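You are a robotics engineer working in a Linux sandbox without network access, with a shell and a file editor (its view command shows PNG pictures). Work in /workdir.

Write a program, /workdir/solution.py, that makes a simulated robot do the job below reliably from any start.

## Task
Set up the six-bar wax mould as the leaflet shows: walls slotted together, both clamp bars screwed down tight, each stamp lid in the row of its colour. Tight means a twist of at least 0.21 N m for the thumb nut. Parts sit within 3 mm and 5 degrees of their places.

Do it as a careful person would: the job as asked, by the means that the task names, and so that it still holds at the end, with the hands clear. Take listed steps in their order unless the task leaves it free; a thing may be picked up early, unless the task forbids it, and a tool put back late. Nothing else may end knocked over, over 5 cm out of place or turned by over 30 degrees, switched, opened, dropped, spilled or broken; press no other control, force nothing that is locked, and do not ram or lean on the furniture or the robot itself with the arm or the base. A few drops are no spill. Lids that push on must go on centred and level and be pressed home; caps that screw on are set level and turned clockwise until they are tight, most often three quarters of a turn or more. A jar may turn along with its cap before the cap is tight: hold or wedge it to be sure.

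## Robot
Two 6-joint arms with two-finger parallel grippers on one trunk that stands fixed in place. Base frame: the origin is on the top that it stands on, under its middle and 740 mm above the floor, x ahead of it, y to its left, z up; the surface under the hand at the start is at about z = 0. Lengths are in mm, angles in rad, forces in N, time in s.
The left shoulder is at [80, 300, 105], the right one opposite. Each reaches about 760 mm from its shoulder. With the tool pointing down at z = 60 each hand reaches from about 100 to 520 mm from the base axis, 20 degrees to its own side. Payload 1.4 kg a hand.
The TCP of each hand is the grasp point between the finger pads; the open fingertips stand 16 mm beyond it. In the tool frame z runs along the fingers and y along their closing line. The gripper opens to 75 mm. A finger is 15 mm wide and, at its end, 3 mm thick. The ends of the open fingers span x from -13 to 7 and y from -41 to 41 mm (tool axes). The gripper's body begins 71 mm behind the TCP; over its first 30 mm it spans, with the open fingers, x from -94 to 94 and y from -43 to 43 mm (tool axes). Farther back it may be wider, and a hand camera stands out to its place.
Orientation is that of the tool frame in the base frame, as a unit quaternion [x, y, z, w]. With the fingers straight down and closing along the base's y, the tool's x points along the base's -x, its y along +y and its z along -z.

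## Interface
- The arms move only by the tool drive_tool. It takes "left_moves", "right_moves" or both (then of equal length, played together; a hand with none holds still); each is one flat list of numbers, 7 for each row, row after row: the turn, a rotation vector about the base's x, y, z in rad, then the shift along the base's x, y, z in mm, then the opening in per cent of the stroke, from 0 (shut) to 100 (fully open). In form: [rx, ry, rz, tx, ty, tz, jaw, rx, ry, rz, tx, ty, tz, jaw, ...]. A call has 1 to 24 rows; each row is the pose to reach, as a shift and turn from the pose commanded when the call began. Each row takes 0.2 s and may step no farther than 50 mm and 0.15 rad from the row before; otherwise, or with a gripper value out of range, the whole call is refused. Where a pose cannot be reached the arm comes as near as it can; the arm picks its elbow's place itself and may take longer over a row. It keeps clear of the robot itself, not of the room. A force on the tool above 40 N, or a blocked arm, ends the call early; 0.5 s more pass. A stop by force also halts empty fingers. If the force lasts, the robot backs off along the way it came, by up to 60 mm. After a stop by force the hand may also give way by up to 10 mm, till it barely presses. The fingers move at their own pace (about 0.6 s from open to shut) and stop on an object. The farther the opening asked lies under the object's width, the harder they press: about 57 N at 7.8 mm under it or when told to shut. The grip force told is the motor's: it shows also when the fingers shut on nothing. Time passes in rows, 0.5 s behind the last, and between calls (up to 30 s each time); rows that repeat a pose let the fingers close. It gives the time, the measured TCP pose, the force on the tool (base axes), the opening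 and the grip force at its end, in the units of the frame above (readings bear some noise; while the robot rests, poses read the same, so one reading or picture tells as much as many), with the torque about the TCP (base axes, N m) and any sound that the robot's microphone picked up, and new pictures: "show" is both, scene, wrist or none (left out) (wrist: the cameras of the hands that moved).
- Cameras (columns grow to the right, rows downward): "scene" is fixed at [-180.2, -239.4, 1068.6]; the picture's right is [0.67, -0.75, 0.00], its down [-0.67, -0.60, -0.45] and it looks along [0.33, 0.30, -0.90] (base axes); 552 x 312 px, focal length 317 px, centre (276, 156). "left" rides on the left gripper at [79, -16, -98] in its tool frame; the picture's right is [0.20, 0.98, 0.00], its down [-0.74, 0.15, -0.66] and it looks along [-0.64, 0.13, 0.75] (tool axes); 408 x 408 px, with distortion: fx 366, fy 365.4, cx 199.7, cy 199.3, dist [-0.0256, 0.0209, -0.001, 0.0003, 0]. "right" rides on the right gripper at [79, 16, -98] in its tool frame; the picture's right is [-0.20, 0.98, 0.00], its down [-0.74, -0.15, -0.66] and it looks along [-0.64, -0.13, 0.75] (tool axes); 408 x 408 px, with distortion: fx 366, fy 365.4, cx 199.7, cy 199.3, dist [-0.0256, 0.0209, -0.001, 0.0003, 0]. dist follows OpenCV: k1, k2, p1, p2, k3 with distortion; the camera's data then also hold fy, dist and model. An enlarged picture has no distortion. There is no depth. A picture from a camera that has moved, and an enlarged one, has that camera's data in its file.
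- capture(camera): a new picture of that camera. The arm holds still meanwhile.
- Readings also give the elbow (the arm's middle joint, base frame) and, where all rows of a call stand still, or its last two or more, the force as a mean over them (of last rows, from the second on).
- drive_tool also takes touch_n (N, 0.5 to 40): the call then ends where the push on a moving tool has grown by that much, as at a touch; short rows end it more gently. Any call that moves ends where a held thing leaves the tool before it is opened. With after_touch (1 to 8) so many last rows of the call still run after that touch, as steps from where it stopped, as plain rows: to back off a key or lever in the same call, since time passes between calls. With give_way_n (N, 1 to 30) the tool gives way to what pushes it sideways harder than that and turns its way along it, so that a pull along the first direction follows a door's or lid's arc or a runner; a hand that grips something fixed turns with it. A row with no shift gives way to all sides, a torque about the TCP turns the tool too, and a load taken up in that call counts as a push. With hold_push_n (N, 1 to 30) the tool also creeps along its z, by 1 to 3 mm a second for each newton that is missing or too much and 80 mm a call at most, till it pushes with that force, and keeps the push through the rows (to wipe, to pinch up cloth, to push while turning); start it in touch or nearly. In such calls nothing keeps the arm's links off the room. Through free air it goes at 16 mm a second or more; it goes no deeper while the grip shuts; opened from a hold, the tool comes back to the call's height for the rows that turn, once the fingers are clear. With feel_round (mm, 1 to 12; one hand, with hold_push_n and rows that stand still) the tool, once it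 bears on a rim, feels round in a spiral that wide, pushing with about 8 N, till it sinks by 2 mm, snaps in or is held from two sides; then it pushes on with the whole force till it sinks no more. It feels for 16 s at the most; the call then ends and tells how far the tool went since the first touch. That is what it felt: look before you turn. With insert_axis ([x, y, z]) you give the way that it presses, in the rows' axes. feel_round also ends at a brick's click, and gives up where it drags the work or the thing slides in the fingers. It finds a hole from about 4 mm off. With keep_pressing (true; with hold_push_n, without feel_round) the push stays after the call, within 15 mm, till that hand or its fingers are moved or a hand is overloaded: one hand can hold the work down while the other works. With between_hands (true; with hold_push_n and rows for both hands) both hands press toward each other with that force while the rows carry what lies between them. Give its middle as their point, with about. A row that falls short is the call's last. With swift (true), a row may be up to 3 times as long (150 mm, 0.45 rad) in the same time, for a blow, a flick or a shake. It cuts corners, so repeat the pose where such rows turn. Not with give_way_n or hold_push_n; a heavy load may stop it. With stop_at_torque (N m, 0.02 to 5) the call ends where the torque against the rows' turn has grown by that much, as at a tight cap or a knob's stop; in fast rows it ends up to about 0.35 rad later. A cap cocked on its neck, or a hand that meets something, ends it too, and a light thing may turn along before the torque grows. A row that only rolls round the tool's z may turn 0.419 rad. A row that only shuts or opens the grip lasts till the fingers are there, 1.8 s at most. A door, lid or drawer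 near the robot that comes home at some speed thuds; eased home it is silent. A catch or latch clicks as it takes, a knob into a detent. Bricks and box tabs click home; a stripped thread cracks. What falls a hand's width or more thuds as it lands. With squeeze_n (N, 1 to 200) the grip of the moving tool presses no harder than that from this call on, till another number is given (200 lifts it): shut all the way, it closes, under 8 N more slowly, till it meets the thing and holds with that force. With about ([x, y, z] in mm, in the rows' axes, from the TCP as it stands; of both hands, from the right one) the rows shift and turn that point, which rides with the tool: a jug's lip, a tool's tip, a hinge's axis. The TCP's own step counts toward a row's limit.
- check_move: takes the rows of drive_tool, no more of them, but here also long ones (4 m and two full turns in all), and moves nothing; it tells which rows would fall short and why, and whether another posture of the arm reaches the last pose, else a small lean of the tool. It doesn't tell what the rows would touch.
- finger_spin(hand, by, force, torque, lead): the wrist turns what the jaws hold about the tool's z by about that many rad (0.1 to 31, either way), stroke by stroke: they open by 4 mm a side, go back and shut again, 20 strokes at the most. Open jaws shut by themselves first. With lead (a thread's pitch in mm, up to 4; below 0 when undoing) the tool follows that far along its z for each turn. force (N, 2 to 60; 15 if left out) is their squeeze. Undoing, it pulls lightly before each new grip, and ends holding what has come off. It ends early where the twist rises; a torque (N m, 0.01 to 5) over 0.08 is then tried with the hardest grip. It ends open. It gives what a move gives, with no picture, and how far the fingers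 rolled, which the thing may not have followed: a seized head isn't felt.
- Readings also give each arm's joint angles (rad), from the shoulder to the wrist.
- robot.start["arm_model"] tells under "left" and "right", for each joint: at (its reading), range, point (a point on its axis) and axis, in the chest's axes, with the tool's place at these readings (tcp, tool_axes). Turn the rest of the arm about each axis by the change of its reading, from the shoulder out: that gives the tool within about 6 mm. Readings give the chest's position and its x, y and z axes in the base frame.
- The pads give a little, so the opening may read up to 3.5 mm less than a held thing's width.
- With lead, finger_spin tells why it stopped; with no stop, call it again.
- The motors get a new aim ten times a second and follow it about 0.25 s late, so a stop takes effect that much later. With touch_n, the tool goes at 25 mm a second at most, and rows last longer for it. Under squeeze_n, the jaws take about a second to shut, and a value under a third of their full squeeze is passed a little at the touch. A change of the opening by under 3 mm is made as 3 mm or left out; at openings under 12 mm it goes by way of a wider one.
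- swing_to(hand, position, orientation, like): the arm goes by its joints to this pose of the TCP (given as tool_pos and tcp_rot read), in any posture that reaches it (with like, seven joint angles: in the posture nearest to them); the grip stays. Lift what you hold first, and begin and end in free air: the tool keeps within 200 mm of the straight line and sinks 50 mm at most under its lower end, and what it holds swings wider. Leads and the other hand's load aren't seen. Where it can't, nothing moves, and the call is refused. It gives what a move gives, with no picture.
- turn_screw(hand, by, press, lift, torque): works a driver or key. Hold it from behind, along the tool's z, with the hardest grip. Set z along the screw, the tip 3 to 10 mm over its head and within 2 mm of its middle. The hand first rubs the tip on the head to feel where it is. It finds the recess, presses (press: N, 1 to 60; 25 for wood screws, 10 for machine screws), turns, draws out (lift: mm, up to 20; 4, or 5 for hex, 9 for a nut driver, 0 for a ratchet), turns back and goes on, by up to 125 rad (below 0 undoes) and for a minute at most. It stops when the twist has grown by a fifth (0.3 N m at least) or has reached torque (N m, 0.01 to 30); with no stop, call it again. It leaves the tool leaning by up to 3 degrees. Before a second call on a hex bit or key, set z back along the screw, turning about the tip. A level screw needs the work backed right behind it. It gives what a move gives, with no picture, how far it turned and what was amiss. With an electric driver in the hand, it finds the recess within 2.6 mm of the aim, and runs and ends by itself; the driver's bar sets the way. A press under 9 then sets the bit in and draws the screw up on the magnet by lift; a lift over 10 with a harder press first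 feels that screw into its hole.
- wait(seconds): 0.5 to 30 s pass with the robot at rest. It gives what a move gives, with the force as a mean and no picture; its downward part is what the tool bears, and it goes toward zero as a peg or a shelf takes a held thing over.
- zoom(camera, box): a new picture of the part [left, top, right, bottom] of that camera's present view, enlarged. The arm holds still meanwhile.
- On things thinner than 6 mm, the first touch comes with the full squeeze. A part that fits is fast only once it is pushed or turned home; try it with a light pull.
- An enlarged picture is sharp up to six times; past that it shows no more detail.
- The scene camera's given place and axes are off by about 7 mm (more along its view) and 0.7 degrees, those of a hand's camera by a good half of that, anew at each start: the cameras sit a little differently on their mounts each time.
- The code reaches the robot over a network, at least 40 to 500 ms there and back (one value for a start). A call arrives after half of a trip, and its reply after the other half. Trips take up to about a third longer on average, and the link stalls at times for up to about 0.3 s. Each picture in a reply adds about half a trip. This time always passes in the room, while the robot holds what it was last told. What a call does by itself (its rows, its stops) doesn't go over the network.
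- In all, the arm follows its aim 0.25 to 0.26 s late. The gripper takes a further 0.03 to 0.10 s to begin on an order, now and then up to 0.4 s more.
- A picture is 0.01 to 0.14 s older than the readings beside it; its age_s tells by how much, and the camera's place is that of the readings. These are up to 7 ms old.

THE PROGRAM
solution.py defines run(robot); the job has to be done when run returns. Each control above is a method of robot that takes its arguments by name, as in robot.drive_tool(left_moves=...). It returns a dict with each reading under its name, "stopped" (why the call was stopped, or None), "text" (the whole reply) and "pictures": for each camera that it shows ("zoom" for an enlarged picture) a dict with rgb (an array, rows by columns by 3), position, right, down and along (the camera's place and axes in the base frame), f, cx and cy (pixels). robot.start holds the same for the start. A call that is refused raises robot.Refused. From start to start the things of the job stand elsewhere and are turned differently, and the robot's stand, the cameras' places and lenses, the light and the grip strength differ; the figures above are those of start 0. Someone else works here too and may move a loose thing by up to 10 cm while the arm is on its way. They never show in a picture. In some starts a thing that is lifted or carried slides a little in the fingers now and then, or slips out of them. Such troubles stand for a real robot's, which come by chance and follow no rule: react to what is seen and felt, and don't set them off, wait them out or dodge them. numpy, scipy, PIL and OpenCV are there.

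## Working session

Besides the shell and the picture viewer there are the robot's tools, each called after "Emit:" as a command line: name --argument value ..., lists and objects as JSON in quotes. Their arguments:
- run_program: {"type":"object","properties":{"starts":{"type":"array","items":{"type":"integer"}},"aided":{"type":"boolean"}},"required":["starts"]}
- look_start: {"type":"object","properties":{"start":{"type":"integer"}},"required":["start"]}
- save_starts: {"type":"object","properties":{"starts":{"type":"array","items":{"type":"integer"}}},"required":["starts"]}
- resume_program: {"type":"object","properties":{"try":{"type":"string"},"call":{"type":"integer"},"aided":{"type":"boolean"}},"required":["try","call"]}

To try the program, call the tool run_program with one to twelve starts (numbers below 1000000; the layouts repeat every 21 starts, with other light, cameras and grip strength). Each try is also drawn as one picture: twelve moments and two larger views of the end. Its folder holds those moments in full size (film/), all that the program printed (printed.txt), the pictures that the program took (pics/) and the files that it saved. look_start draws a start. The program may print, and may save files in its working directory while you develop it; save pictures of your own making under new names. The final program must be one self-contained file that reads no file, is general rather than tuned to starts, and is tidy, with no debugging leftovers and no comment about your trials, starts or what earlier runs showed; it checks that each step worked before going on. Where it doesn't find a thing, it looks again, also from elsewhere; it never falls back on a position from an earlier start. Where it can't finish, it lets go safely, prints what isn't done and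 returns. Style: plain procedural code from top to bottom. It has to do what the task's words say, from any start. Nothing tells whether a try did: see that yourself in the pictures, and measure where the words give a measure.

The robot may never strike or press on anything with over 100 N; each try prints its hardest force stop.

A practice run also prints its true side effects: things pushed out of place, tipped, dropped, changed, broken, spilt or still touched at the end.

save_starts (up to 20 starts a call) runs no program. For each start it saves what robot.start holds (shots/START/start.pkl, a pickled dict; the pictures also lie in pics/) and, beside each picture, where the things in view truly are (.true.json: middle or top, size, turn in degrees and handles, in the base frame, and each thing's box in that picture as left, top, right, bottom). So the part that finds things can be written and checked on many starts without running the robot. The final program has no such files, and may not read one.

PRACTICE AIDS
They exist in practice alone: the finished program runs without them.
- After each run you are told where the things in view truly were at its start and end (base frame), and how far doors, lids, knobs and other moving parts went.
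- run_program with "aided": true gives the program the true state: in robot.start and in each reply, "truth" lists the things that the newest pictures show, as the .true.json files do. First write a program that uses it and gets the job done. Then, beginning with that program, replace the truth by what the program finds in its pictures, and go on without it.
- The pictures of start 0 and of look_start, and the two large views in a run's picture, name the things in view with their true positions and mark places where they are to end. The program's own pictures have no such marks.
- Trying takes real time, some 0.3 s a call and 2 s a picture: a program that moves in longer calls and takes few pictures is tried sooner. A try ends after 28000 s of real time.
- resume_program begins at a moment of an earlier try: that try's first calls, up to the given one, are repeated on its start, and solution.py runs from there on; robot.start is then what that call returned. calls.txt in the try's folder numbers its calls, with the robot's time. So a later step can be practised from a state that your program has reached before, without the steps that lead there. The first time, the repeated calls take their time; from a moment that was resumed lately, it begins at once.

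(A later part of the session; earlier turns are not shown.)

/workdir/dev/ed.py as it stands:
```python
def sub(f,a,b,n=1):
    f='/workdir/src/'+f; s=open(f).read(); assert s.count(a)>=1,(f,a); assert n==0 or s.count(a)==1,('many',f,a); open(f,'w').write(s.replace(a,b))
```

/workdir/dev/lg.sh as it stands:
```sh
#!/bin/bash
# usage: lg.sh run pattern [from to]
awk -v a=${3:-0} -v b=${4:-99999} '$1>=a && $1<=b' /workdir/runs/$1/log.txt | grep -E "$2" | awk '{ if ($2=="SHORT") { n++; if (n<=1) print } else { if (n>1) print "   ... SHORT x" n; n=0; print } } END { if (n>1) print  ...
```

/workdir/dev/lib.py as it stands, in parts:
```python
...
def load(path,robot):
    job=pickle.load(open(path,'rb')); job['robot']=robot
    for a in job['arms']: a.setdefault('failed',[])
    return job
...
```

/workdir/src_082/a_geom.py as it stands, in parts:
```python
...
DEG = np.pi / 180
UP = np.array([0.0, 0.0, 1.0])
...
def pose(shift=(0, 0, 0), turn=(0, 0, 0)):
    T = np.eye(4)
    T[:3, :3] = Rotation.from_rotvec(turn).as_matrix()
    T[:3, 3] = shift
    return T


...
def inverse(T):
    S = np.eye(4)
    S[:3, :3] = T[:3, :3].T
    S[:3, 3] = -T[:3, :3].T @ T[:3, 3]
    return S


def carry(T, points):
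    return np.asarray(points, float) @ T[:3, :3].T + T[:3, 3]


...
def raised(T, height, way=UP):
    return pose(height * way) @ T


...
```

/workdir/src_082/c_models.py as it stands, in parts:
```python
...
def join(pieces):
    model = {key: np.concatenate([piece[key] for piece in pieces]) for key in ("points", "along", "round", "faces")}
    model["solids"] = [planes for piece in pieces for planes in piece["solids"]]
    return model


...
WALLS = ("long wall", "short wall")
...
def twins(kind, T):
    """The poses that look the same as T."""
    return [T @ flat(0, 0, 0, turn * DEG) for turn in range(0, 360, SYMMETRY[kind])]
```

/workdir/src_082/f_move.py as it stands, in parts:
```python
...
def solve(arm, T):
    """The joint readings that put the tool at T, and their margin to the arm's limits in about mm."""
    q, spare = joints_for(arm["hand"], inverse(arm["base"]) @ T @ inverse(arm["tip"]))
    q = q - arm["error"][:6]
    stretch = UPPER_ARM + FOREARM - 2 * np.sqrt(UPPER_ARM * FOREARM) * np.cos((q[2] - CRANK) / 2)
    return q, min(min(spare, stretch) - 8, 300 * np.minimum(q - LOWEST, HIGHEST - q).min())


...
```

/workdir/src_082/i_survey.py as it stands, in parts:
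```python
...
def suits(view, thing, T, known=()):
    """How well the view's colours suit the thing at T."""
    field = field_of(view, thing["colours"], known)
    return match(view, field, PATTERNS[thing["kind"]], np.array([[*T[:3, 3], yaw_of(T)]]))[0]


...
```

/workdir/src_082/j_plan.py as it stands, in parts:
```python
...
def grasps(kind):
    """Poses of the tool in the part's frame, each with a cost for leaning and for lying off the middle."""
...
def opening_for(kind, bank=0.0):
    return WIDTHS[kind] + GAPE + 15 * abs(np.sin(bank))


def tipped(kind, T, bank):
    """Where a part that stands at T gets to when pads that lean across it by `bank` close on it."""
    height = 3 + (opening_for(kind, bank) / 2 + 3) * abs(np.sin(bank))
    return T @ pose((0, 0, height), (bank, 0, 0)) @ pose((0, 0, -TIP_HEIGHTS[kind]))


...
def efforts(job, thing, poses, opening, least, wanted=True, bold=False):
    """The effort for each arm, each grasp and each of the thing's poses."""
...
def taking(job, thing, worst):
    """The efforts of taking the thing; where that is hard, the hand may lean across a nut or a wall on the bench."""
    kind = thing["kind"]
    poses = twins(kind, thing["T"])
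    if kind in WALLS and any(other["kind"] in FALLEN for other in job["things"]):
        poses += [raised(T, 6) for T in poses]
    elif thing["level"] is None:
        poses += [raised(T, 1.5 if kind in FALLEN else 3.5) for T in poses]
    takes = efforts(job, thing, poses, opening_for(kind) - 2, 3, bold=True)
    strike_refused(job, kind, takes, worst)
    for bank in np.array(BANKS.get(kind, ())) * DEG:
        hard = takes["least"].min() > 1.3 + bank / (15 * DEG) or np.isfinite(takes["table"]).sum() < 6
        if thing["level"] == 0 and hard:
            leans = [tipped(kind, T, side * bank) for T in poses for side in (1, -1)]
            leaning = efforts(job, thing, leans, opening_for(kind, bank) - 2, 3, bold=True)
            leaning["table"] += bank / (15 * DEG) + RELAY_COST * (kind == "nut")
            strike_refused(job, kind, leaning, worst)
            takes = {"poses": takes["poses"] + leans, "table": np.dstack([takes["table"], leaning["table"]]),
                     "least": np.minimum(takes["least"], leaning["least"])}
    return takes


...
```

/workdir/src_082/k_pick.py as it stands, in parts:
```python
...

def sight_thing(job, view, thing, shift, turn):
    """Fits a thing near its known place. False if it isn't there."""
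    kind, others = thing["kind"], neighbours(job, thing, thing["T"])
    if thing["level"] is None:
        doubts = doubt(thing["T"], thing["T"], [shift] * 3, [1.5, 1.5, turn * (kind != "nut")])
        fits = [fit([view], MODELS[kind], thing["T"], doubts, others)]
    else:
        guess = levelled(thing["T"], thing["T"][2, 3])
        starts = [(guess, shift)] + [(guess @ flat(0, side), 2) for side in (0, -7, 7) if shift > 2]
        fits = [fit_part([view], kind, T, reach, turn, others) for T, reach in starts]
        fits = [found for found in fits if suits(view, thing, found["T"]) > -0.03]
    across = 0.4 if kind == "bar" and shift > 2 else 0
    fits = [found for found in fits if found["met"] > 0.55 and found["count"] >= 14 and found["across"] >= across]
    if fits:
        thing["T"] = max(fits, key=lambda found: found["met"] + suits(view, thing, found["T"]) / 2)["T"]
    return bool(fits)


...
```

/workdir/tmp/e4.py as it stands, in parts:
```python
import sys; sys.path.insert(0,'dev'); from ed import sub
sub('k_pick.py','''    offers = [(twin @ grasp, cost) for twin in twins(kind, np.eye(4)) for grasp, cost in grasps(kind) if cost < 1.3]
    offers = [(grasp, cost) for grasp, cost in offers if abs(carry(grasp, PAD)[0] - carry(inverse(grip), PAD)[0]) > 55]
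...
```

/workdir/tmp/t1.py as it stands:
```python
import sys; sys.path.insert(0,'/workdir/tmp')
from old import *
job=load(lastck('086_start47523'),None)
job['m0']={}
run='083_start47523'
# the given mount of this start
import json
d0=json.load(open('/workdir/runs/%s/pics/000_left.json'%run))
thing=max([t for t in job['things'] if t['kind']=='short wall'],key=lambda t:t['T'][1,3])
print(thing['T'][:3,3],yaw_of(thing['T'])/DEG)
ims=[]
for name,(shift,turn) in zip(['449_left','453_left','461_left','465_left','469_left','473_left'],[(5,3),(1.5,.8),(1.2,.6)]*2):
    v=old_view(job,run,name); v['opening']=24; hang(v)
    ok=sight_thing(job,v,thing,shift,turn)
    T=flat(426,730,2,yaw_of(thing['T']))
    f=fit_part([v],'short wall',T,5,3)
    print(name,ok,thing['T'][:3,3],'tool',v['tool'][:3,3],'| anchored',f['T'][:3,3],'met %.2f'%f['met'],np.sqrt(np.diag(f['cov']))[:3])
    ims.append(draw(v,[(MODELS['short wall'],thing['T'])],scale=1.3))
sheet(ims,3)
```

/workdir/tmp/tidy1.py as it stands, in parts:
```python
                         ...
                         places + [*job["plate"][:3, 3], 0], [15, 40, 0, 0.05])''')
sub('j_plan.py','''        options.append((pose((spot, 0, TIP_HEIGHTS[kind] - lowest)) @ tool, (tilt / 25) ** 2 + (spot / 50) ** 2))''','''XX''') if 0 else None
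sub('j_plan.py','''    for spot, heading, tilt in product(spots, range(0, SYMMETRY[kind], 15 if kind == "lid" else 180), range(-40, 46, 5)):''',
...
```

```bash
cd /workdir && cat > tmp/t2.py <<'EOF'
import sys,re; sys.path.insert(0,'/workdir/dev')
from lib import *
import lib
seen={}
for r in sorted(glob.glob('runs/06[7-9]_*')+glob.glob('runs/081*')+glob.glob('runs/086*')):
    L=int(r.split('start')[1])%21
    cks=glob.glob(r+'/ck_*.pkl')
    if cks and L not in seen: seen[L]=min(cks,key=lambda f:int(re.findall(r'ck_(\d+)',f)[0]))
for L,ck in sorted(seen.items()):
    job=load(ck,None)
    for thing in job['things']:
        kind=thing['kind']
        if kind!='short wall' or np.linalg.norm(thing['T'][:2,3]-(60,300))<440: continue
        job2=dict(job,things=[t for t in job['things'] if t is thing or t['kind'] not in WALLS])
        out=[]
        for bank in np.array((0,15,25,33,40) if thing['level']==0 else (0,))*DEG:
            poses=twins(kind,thing['T'])
            if bank: poses=[tipped(kind,T,s*bank) for T in poses for s in (1,-1)]
            e=efforts(job2,thing,poses,opening_for(kind,bank)-2,3,bold=True)
            tot=e['table']+np.array([c for _,c in grasps(kind)])[None,:,None]+bank/(15*DEG)
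            h,i,k=np.unravel_index(np.argmin(tot),tot.shape)
            tool=poses[k]@grasps(kind)[i][0]; arm=job['arms'][h]
            top=max([z for z in range(0,100,5) if solve(arm,raised(tool,z))[1]>3],default=-1)
            if np.isfinite(tot.min()): out.append('b%.0f: %.1f (least %.1f) up %d'%(bank/DEG,tot.min(),e['table'].min()+bank/(15*DEG),top))
        print(L,thing['T'][:2,3].round(),thing['level'],' | '.join(out))
EOF
python3 tmp/t2.py
```

```text
0 [524. 248.] 0.0 b0: 1.3 (least 0.4) up 60
0 [425. 729.] 0.0 b15: 2.9 (least 2.6) up 35 | b25: 2.5 (least 2.5) up 95 | b33: 2.9 (least 2.8) up 95 | b40: 3.3 (least 3.3) up 95
2 [467. 714.] 0.0 b0: 2.3 (least 0.1) up 70 | b15: 3.5 (least 1.7) up 65 | b25: 3.9 (least 2.3) up 85 | b33: 4.3 (least 2.8) up 95 | b40: 4.7 (least 3.3) up 70
2 [373. 631.] 4.0 b0: 0.6 (least 0.1) up 75
3 [433. 702.] 0.0 b0: 2.4 (least 0.4) up 40 | b15: 3.0 (least 1.8) up 75 | b25: 2.9 (least 2.3) up 80 | b33: 3.1 (least 2.8) up 95 | b40: 3.4 (least 3.2) up 95
3 [374. 632.] 4.0 b0: 0.9 (least 0.1) up 50
7 [484. 503.] 0.0 b0: 0.8 (least 0.1) up 75 | b15: 2.0 (least 1.6) up 95 | b25: 2.5 (least 2.2) up 95 | b33: 2.9 (least 2.7) up 95 | b40: 3.4 (least 3.2) up 95
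8 [402. 712.] 0.0 b15: 2.0 (least 1.9) up 95 | b25: 2.3 (least 2.3) up 95 | b33: 2.8 (least 2.8) up 95 | b40: 3.2 (least 3.2) up 95
8 [379. 634.] 4.0 b0: 0.6 (least 0.1) up 90
10 [376. 628.] 4.0 b0: 0.7 (least 0.1) up 65
15 [306. 680.] 0.0 b0: 0.6 (least 0.1) up 85 | b15: 1.8 (least 1.6) up 95 | b25: 2.3 (least 2.2) up 95 | b33: 2.8 (least 2.7) up 95 | b40: 3.3 (least 3.2) up 95
15 [378. 626.] 4.0 b0: 0.6 (least 0.1) up 85
18 [377. 620.] 4.0 b0: 0.5 (least 0.1) up 75
18 [377. 692.] 4.0 b0: 1.3 (least 0.2) up 65
18 [380. 727.] 4.0 b0: 1.8 (least 0.3) up 95
18 [467. 840.] 0.0 b40: 3.9 (least 3.7) up 70
```

```bash
cd /workdir && for x in "068_start144 339 358" "067_start144 347 365" "067_start144 519 545"; do set -- $x; echo == $x; W=170 dev/lg.sh $1 "." $2 $3; awk -v a=$2 -v b=$3 '$1>a && $1<=b' runs/$1/fits.txt | cut -c1-120;  done
```

```text
== 068_start144 339 358
339   seen 0.94 0.94 148 [-0.59  0.13  0.11] top 0.2
339   OUTCOME True [([400.0, 255.0, 30.0], 0.0, 0)]
339   MOVE short wall [378. 728.] -> [ 0. 45.]  cost 2.3 left spot -27 tilt 25 bank 0 head 360 t 242
353   gripped 7.5
343 short wall met 0.72 n 93 off 0.0 x 0.17 [  8.88  14.06 -13.27] [-0.16  0.1   0.21]
343 short wall met 0.56 n 114 off 0.0 x 0.53 [0.08 2.24 1.72] [-0.18 -0.18 -0.22]
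343 short wall met 0.54 n 137 off 0.0 x 0.53 [-2.33 10.14 -0.62] [ 0.17 -0.14 -0.05]
343 short wall met 0.57 n 110 off 0.0 x 0.54 [ 1.71 -3.69 -0.84] [ 0.22 -0.07  0.06]
347 short wall met 0.80 n 100 off 0.0 x 0.69 [ 2.52 -2.22 -0.4 ] [ 0.05  0.1  -0.16]
351 short wall met 0.76 n 128 off 0.0 x 0.66 [-0.31  0.75  1.45] [-0.13 -0.14 -0.18]
357 short wall met 0.94 n 135 off 0.0 x 0.90 [-3.33  0.32  1.15] [-0.26  0.58  0.01]
357 mould met 0.84 n 549 off 0.0 x 0.82 [-0.19  0.33 -0.3 ] [ 0.18 -0.2  -0.11]
== 067_start144 347 365
347   seen 0.97 0.97 147 [-0.38  0.32  0.05] top 0.1
347   OUTCOME True [([401.0, 255.0, 30.0], 0.0, 0)]
347   MOVE short wall [380. 727.] -> [ 0. 45.]  cost 2.3 left spot -27 tilt 25 bank 0 head 360 t 164
360   FORCE left [-6.8, -8.1, 19.8] [-1.082, 0.906, 0.0, 0.819, 1.112, 1.175, -1.077]
361   FORCE left [-5.3, -2.3, 28.6] [-1.082, 0.901, 0.0, 0.838, 1.098, 1.175, -1.077]
362 STOPPED stopped in row 3 (left hand): the arm was blocked (hand on something outside); the commanded pose is now the measured one
362   SHORT stopped in row 3 (left hand): the arm was blocked (hand on something outside); the commanded pose is now the measured one [] [ 1.07  0.93  0.89  1.05 -0.38 -1
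364   OUTCOME False []
364   MOVE short wall [467. 840.] -> [ 0. 45.]  cost 4.3 left spot 21 tilt -0 bank 40 head 310 t 174
351 short wall met 0.77 n 89 off 0.0 x 0.01 [-6.5  11.17 -5.95] [-0.    0.07  0.35]
355 short wall met 0.55 n 106 off 0.0 x 0.01 [ 0.7  -1.    2.69] [ 0.08  0.25 -0.22]
358 short wall met 0.55 n 96 off 0.0 x 0.03 [-0.18  0.52 -3.83] [-0.09 -0.19 -0.03]
== 067_start144 519 545
519   sighting flat short wall [382. 730.   5.] yaw -0 met 0.40 suit 0.47 loose 1.1
519   sighting flat short wall [385. 729.   6.] yaw 180 met 0.42 suit 0.49 loose 1.2
519   found short wall [381.45 728.9    4.  ] -0.6
519   MOVE short wall [381. 729.] -> [  0. 135.]  cost 3.2 left spot -46 tilt 35 bank 0 head 359 t 294
529   OUTCOME False []
529   MOVE short wall [374. 738.] -> [  0. 135.]  cost 3.4 left spot 31 tilt -5 bank 0 head 180 t 301
542   gripped 7.5
524 short wall met 0.57 n 77 off 0.0 x 0.06 [-7.05  9.29 -3.42] [-0.01  0.04  0.5 ]
528 short wall met 0.44 n 102 off 0.0 x 0.07 [-0.38 -2.69 -0.65] [ 0.21  0.13 -1.31]
533 short wall met 0.87 n 111 off 0.0 x 0.60 [  3.1  -12.08   2.39] [ 0.32  0.03 -0.17]
537 short wall met 0.95 n 101 off 0.0 x 0.95 [0.1  0.65 0.81] [ 0.14 -0.03 -0.06]
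540 short wall met 0.98 n 119 off 0.0 x 0.95 [0.54 0.46 1.73] [0.13 0.13 0.02]
```

```bash
cd /workdir && python3 - <<'EOF'
import sys
sys.path.insert(0,'dev')
from ed import sub
sub('k_pick.py','''def sight_thing(job, view, thing, shift, turn):
''','''def grounded(view, T, level):
    """Slides a wall along the line of sight to a likely height, since seen edge-on it seems nearer than it is."""
    top = carry(inverse(T), view["tool"][:3, 3]) * [1, 0, 0] + 25 * UP
    ray = carry(T, top) - view["T"][:3, 3]
    return pose(ray * (np.clip(T[2, 3], level - 5, level + 6) - T[2, 3]) / ray[2]) @ T


def sight_thing(job, view, thing, shift, turn):
''')
sub('k_pick.py','''        fits = [found for found in fits if suits(view, thing, found["T"]) > -0.03]
''','''        fits = [dict(found, T=grounded(view, found["T"], thing["level"])) if kind in WALLS else found for found in fits]
        fits = [found for found in fits if suits(view, thing, found["T"]) > -0.03]
''')
sub('j_plan.py','''        hard = takes["least"].min() > 1.3 + bank / (15 * DEG) or np.isfinite(takes["table"]).sum() < 6
        if thing["level"] == 0 and hard:
''','''        hard = takes["least"].min() > (0.6 if kind in WALLS else 1.3) + bank / (15 * DEG)
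        if thing["level"] == 0 and (hard or np.isfinite(takes["table"]).sum() < 6):
''')
EOF
python3 tmp/t1.py; python3 dev/build.py tmp/x.py
```

```text
[426.35 729.86   0.  ] -38.252586413915225
449_left True [426.65 726.85   6.  ] tool [409.77 735.41  48.35] | anchored [427.62 725.62   7.44] met 0.91 [1.28 1.05 1.01]
453_left True [425.58 727.61   6.  ] tool [407.62 730.87  57.32] | anchored [418.38 734.54  -1.37] met 0.86 [1.45 1.3  1.33]
461_left True [421.41 730.09   6.  ] tool [407.31 733.58  23.58] | anchored [430.14 723.5   11.62] met 0.99 [1.75 1.38 0.68]
465_left True [426.25 726.51   6.  ] tool [447.03 704.23  65.55] | anchored [428.91 724.22  12.05] met 0.96 [0.35 0.36 1.31]
469_left True [427.17 726.37   4.25] tool [451.17 697.32  65.  ] | anchored [426.89 726.97   2.14] met 0.79 [0.33 0.37 1.21]
473_left True [427.2  726.43   3.69] tool [452.63 696.16  44.18] | anchored [427.08 726.73   2.71] met 0.89 [0.29 0.32 0.95]
unused: [] twice: []
2160 lines; longest 120
```

View /workdir/tmp/a.png

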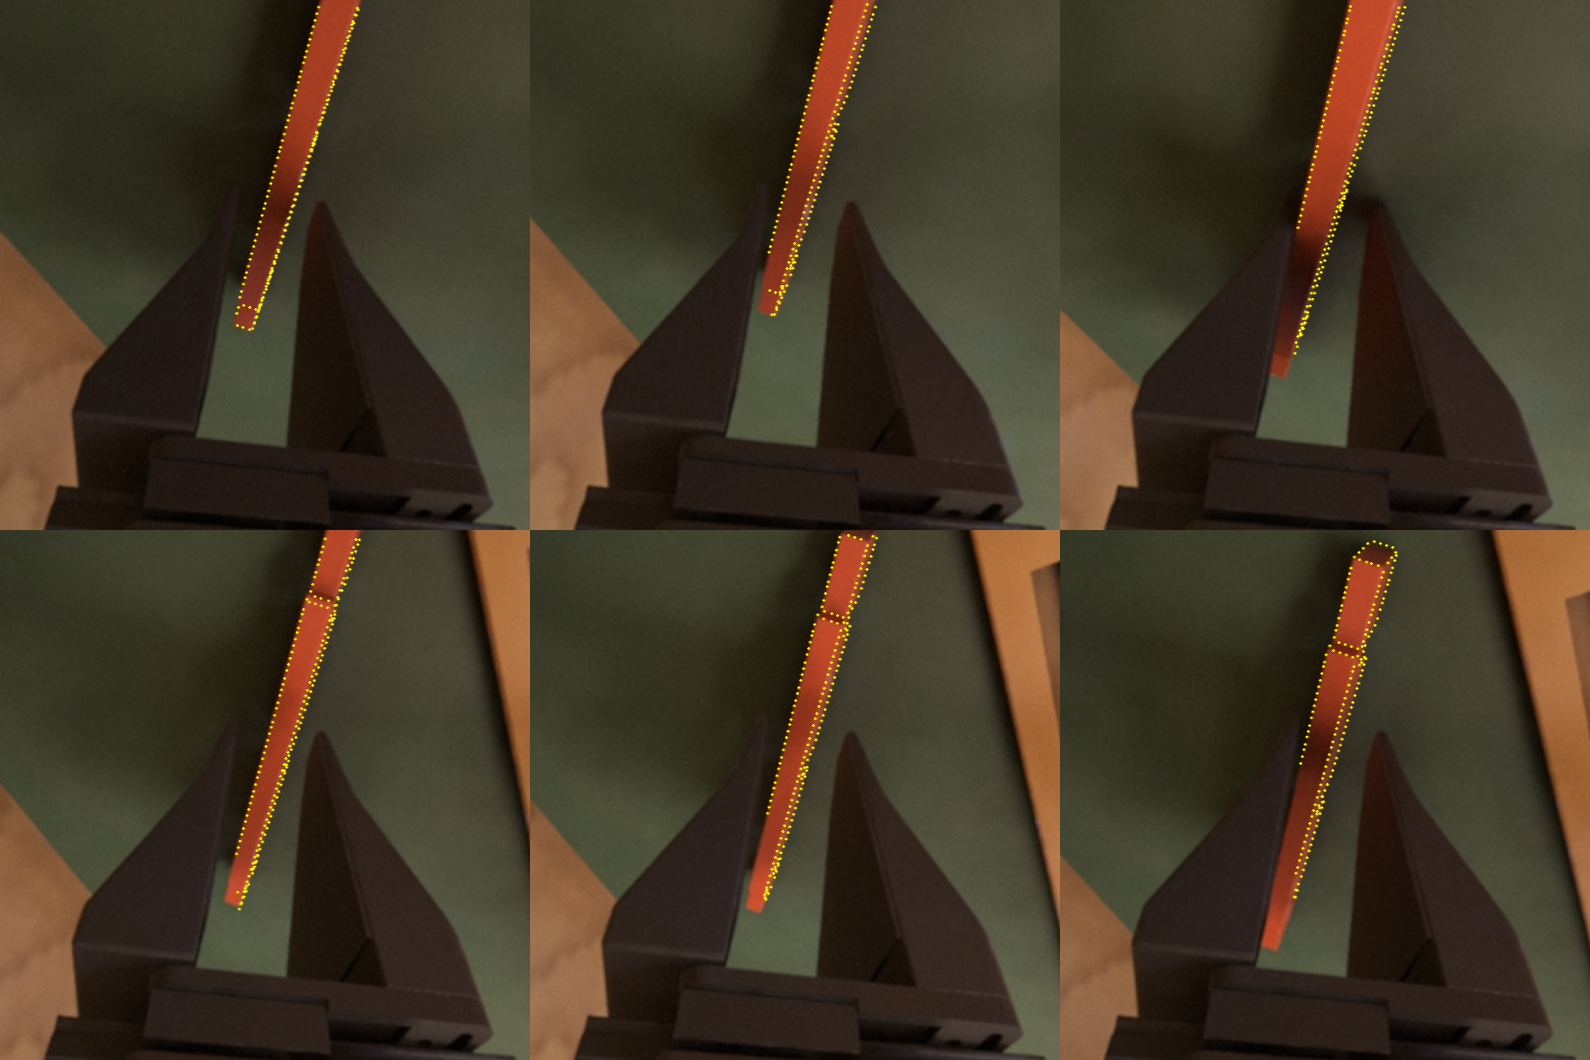

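```bash
cd /workdir && python3 dev/build.py && grep -c note_ solution.py; cp solution.py tmp/final_087.py && rm -rf src_087 && cp -r src src_087; cat > dev/fresh.py <<'EOF'
import random,sys,glob
used={int(r.split('start')[1]) for r in glob.glob('/workdir/runs/*_start*')}
random.seed(len(used)); out=[]
for l in map(int,sys.argv[1:]):
    while True:
        x=random.randrange(1000,1000000)
        if x%21==l and x not in used: out.append(x); break
print(out)
EOF
python3 dev/fresh.py 0 0 0 0 8 3 2 18 19 15 13 10
```

```text
unused: [] twice: []
2160 lines; longest 120
0
[940296, 532686, 69090, 82110, 424061, 967767, 5042, 10056, 683779, 189414, 625498, 717874]
```

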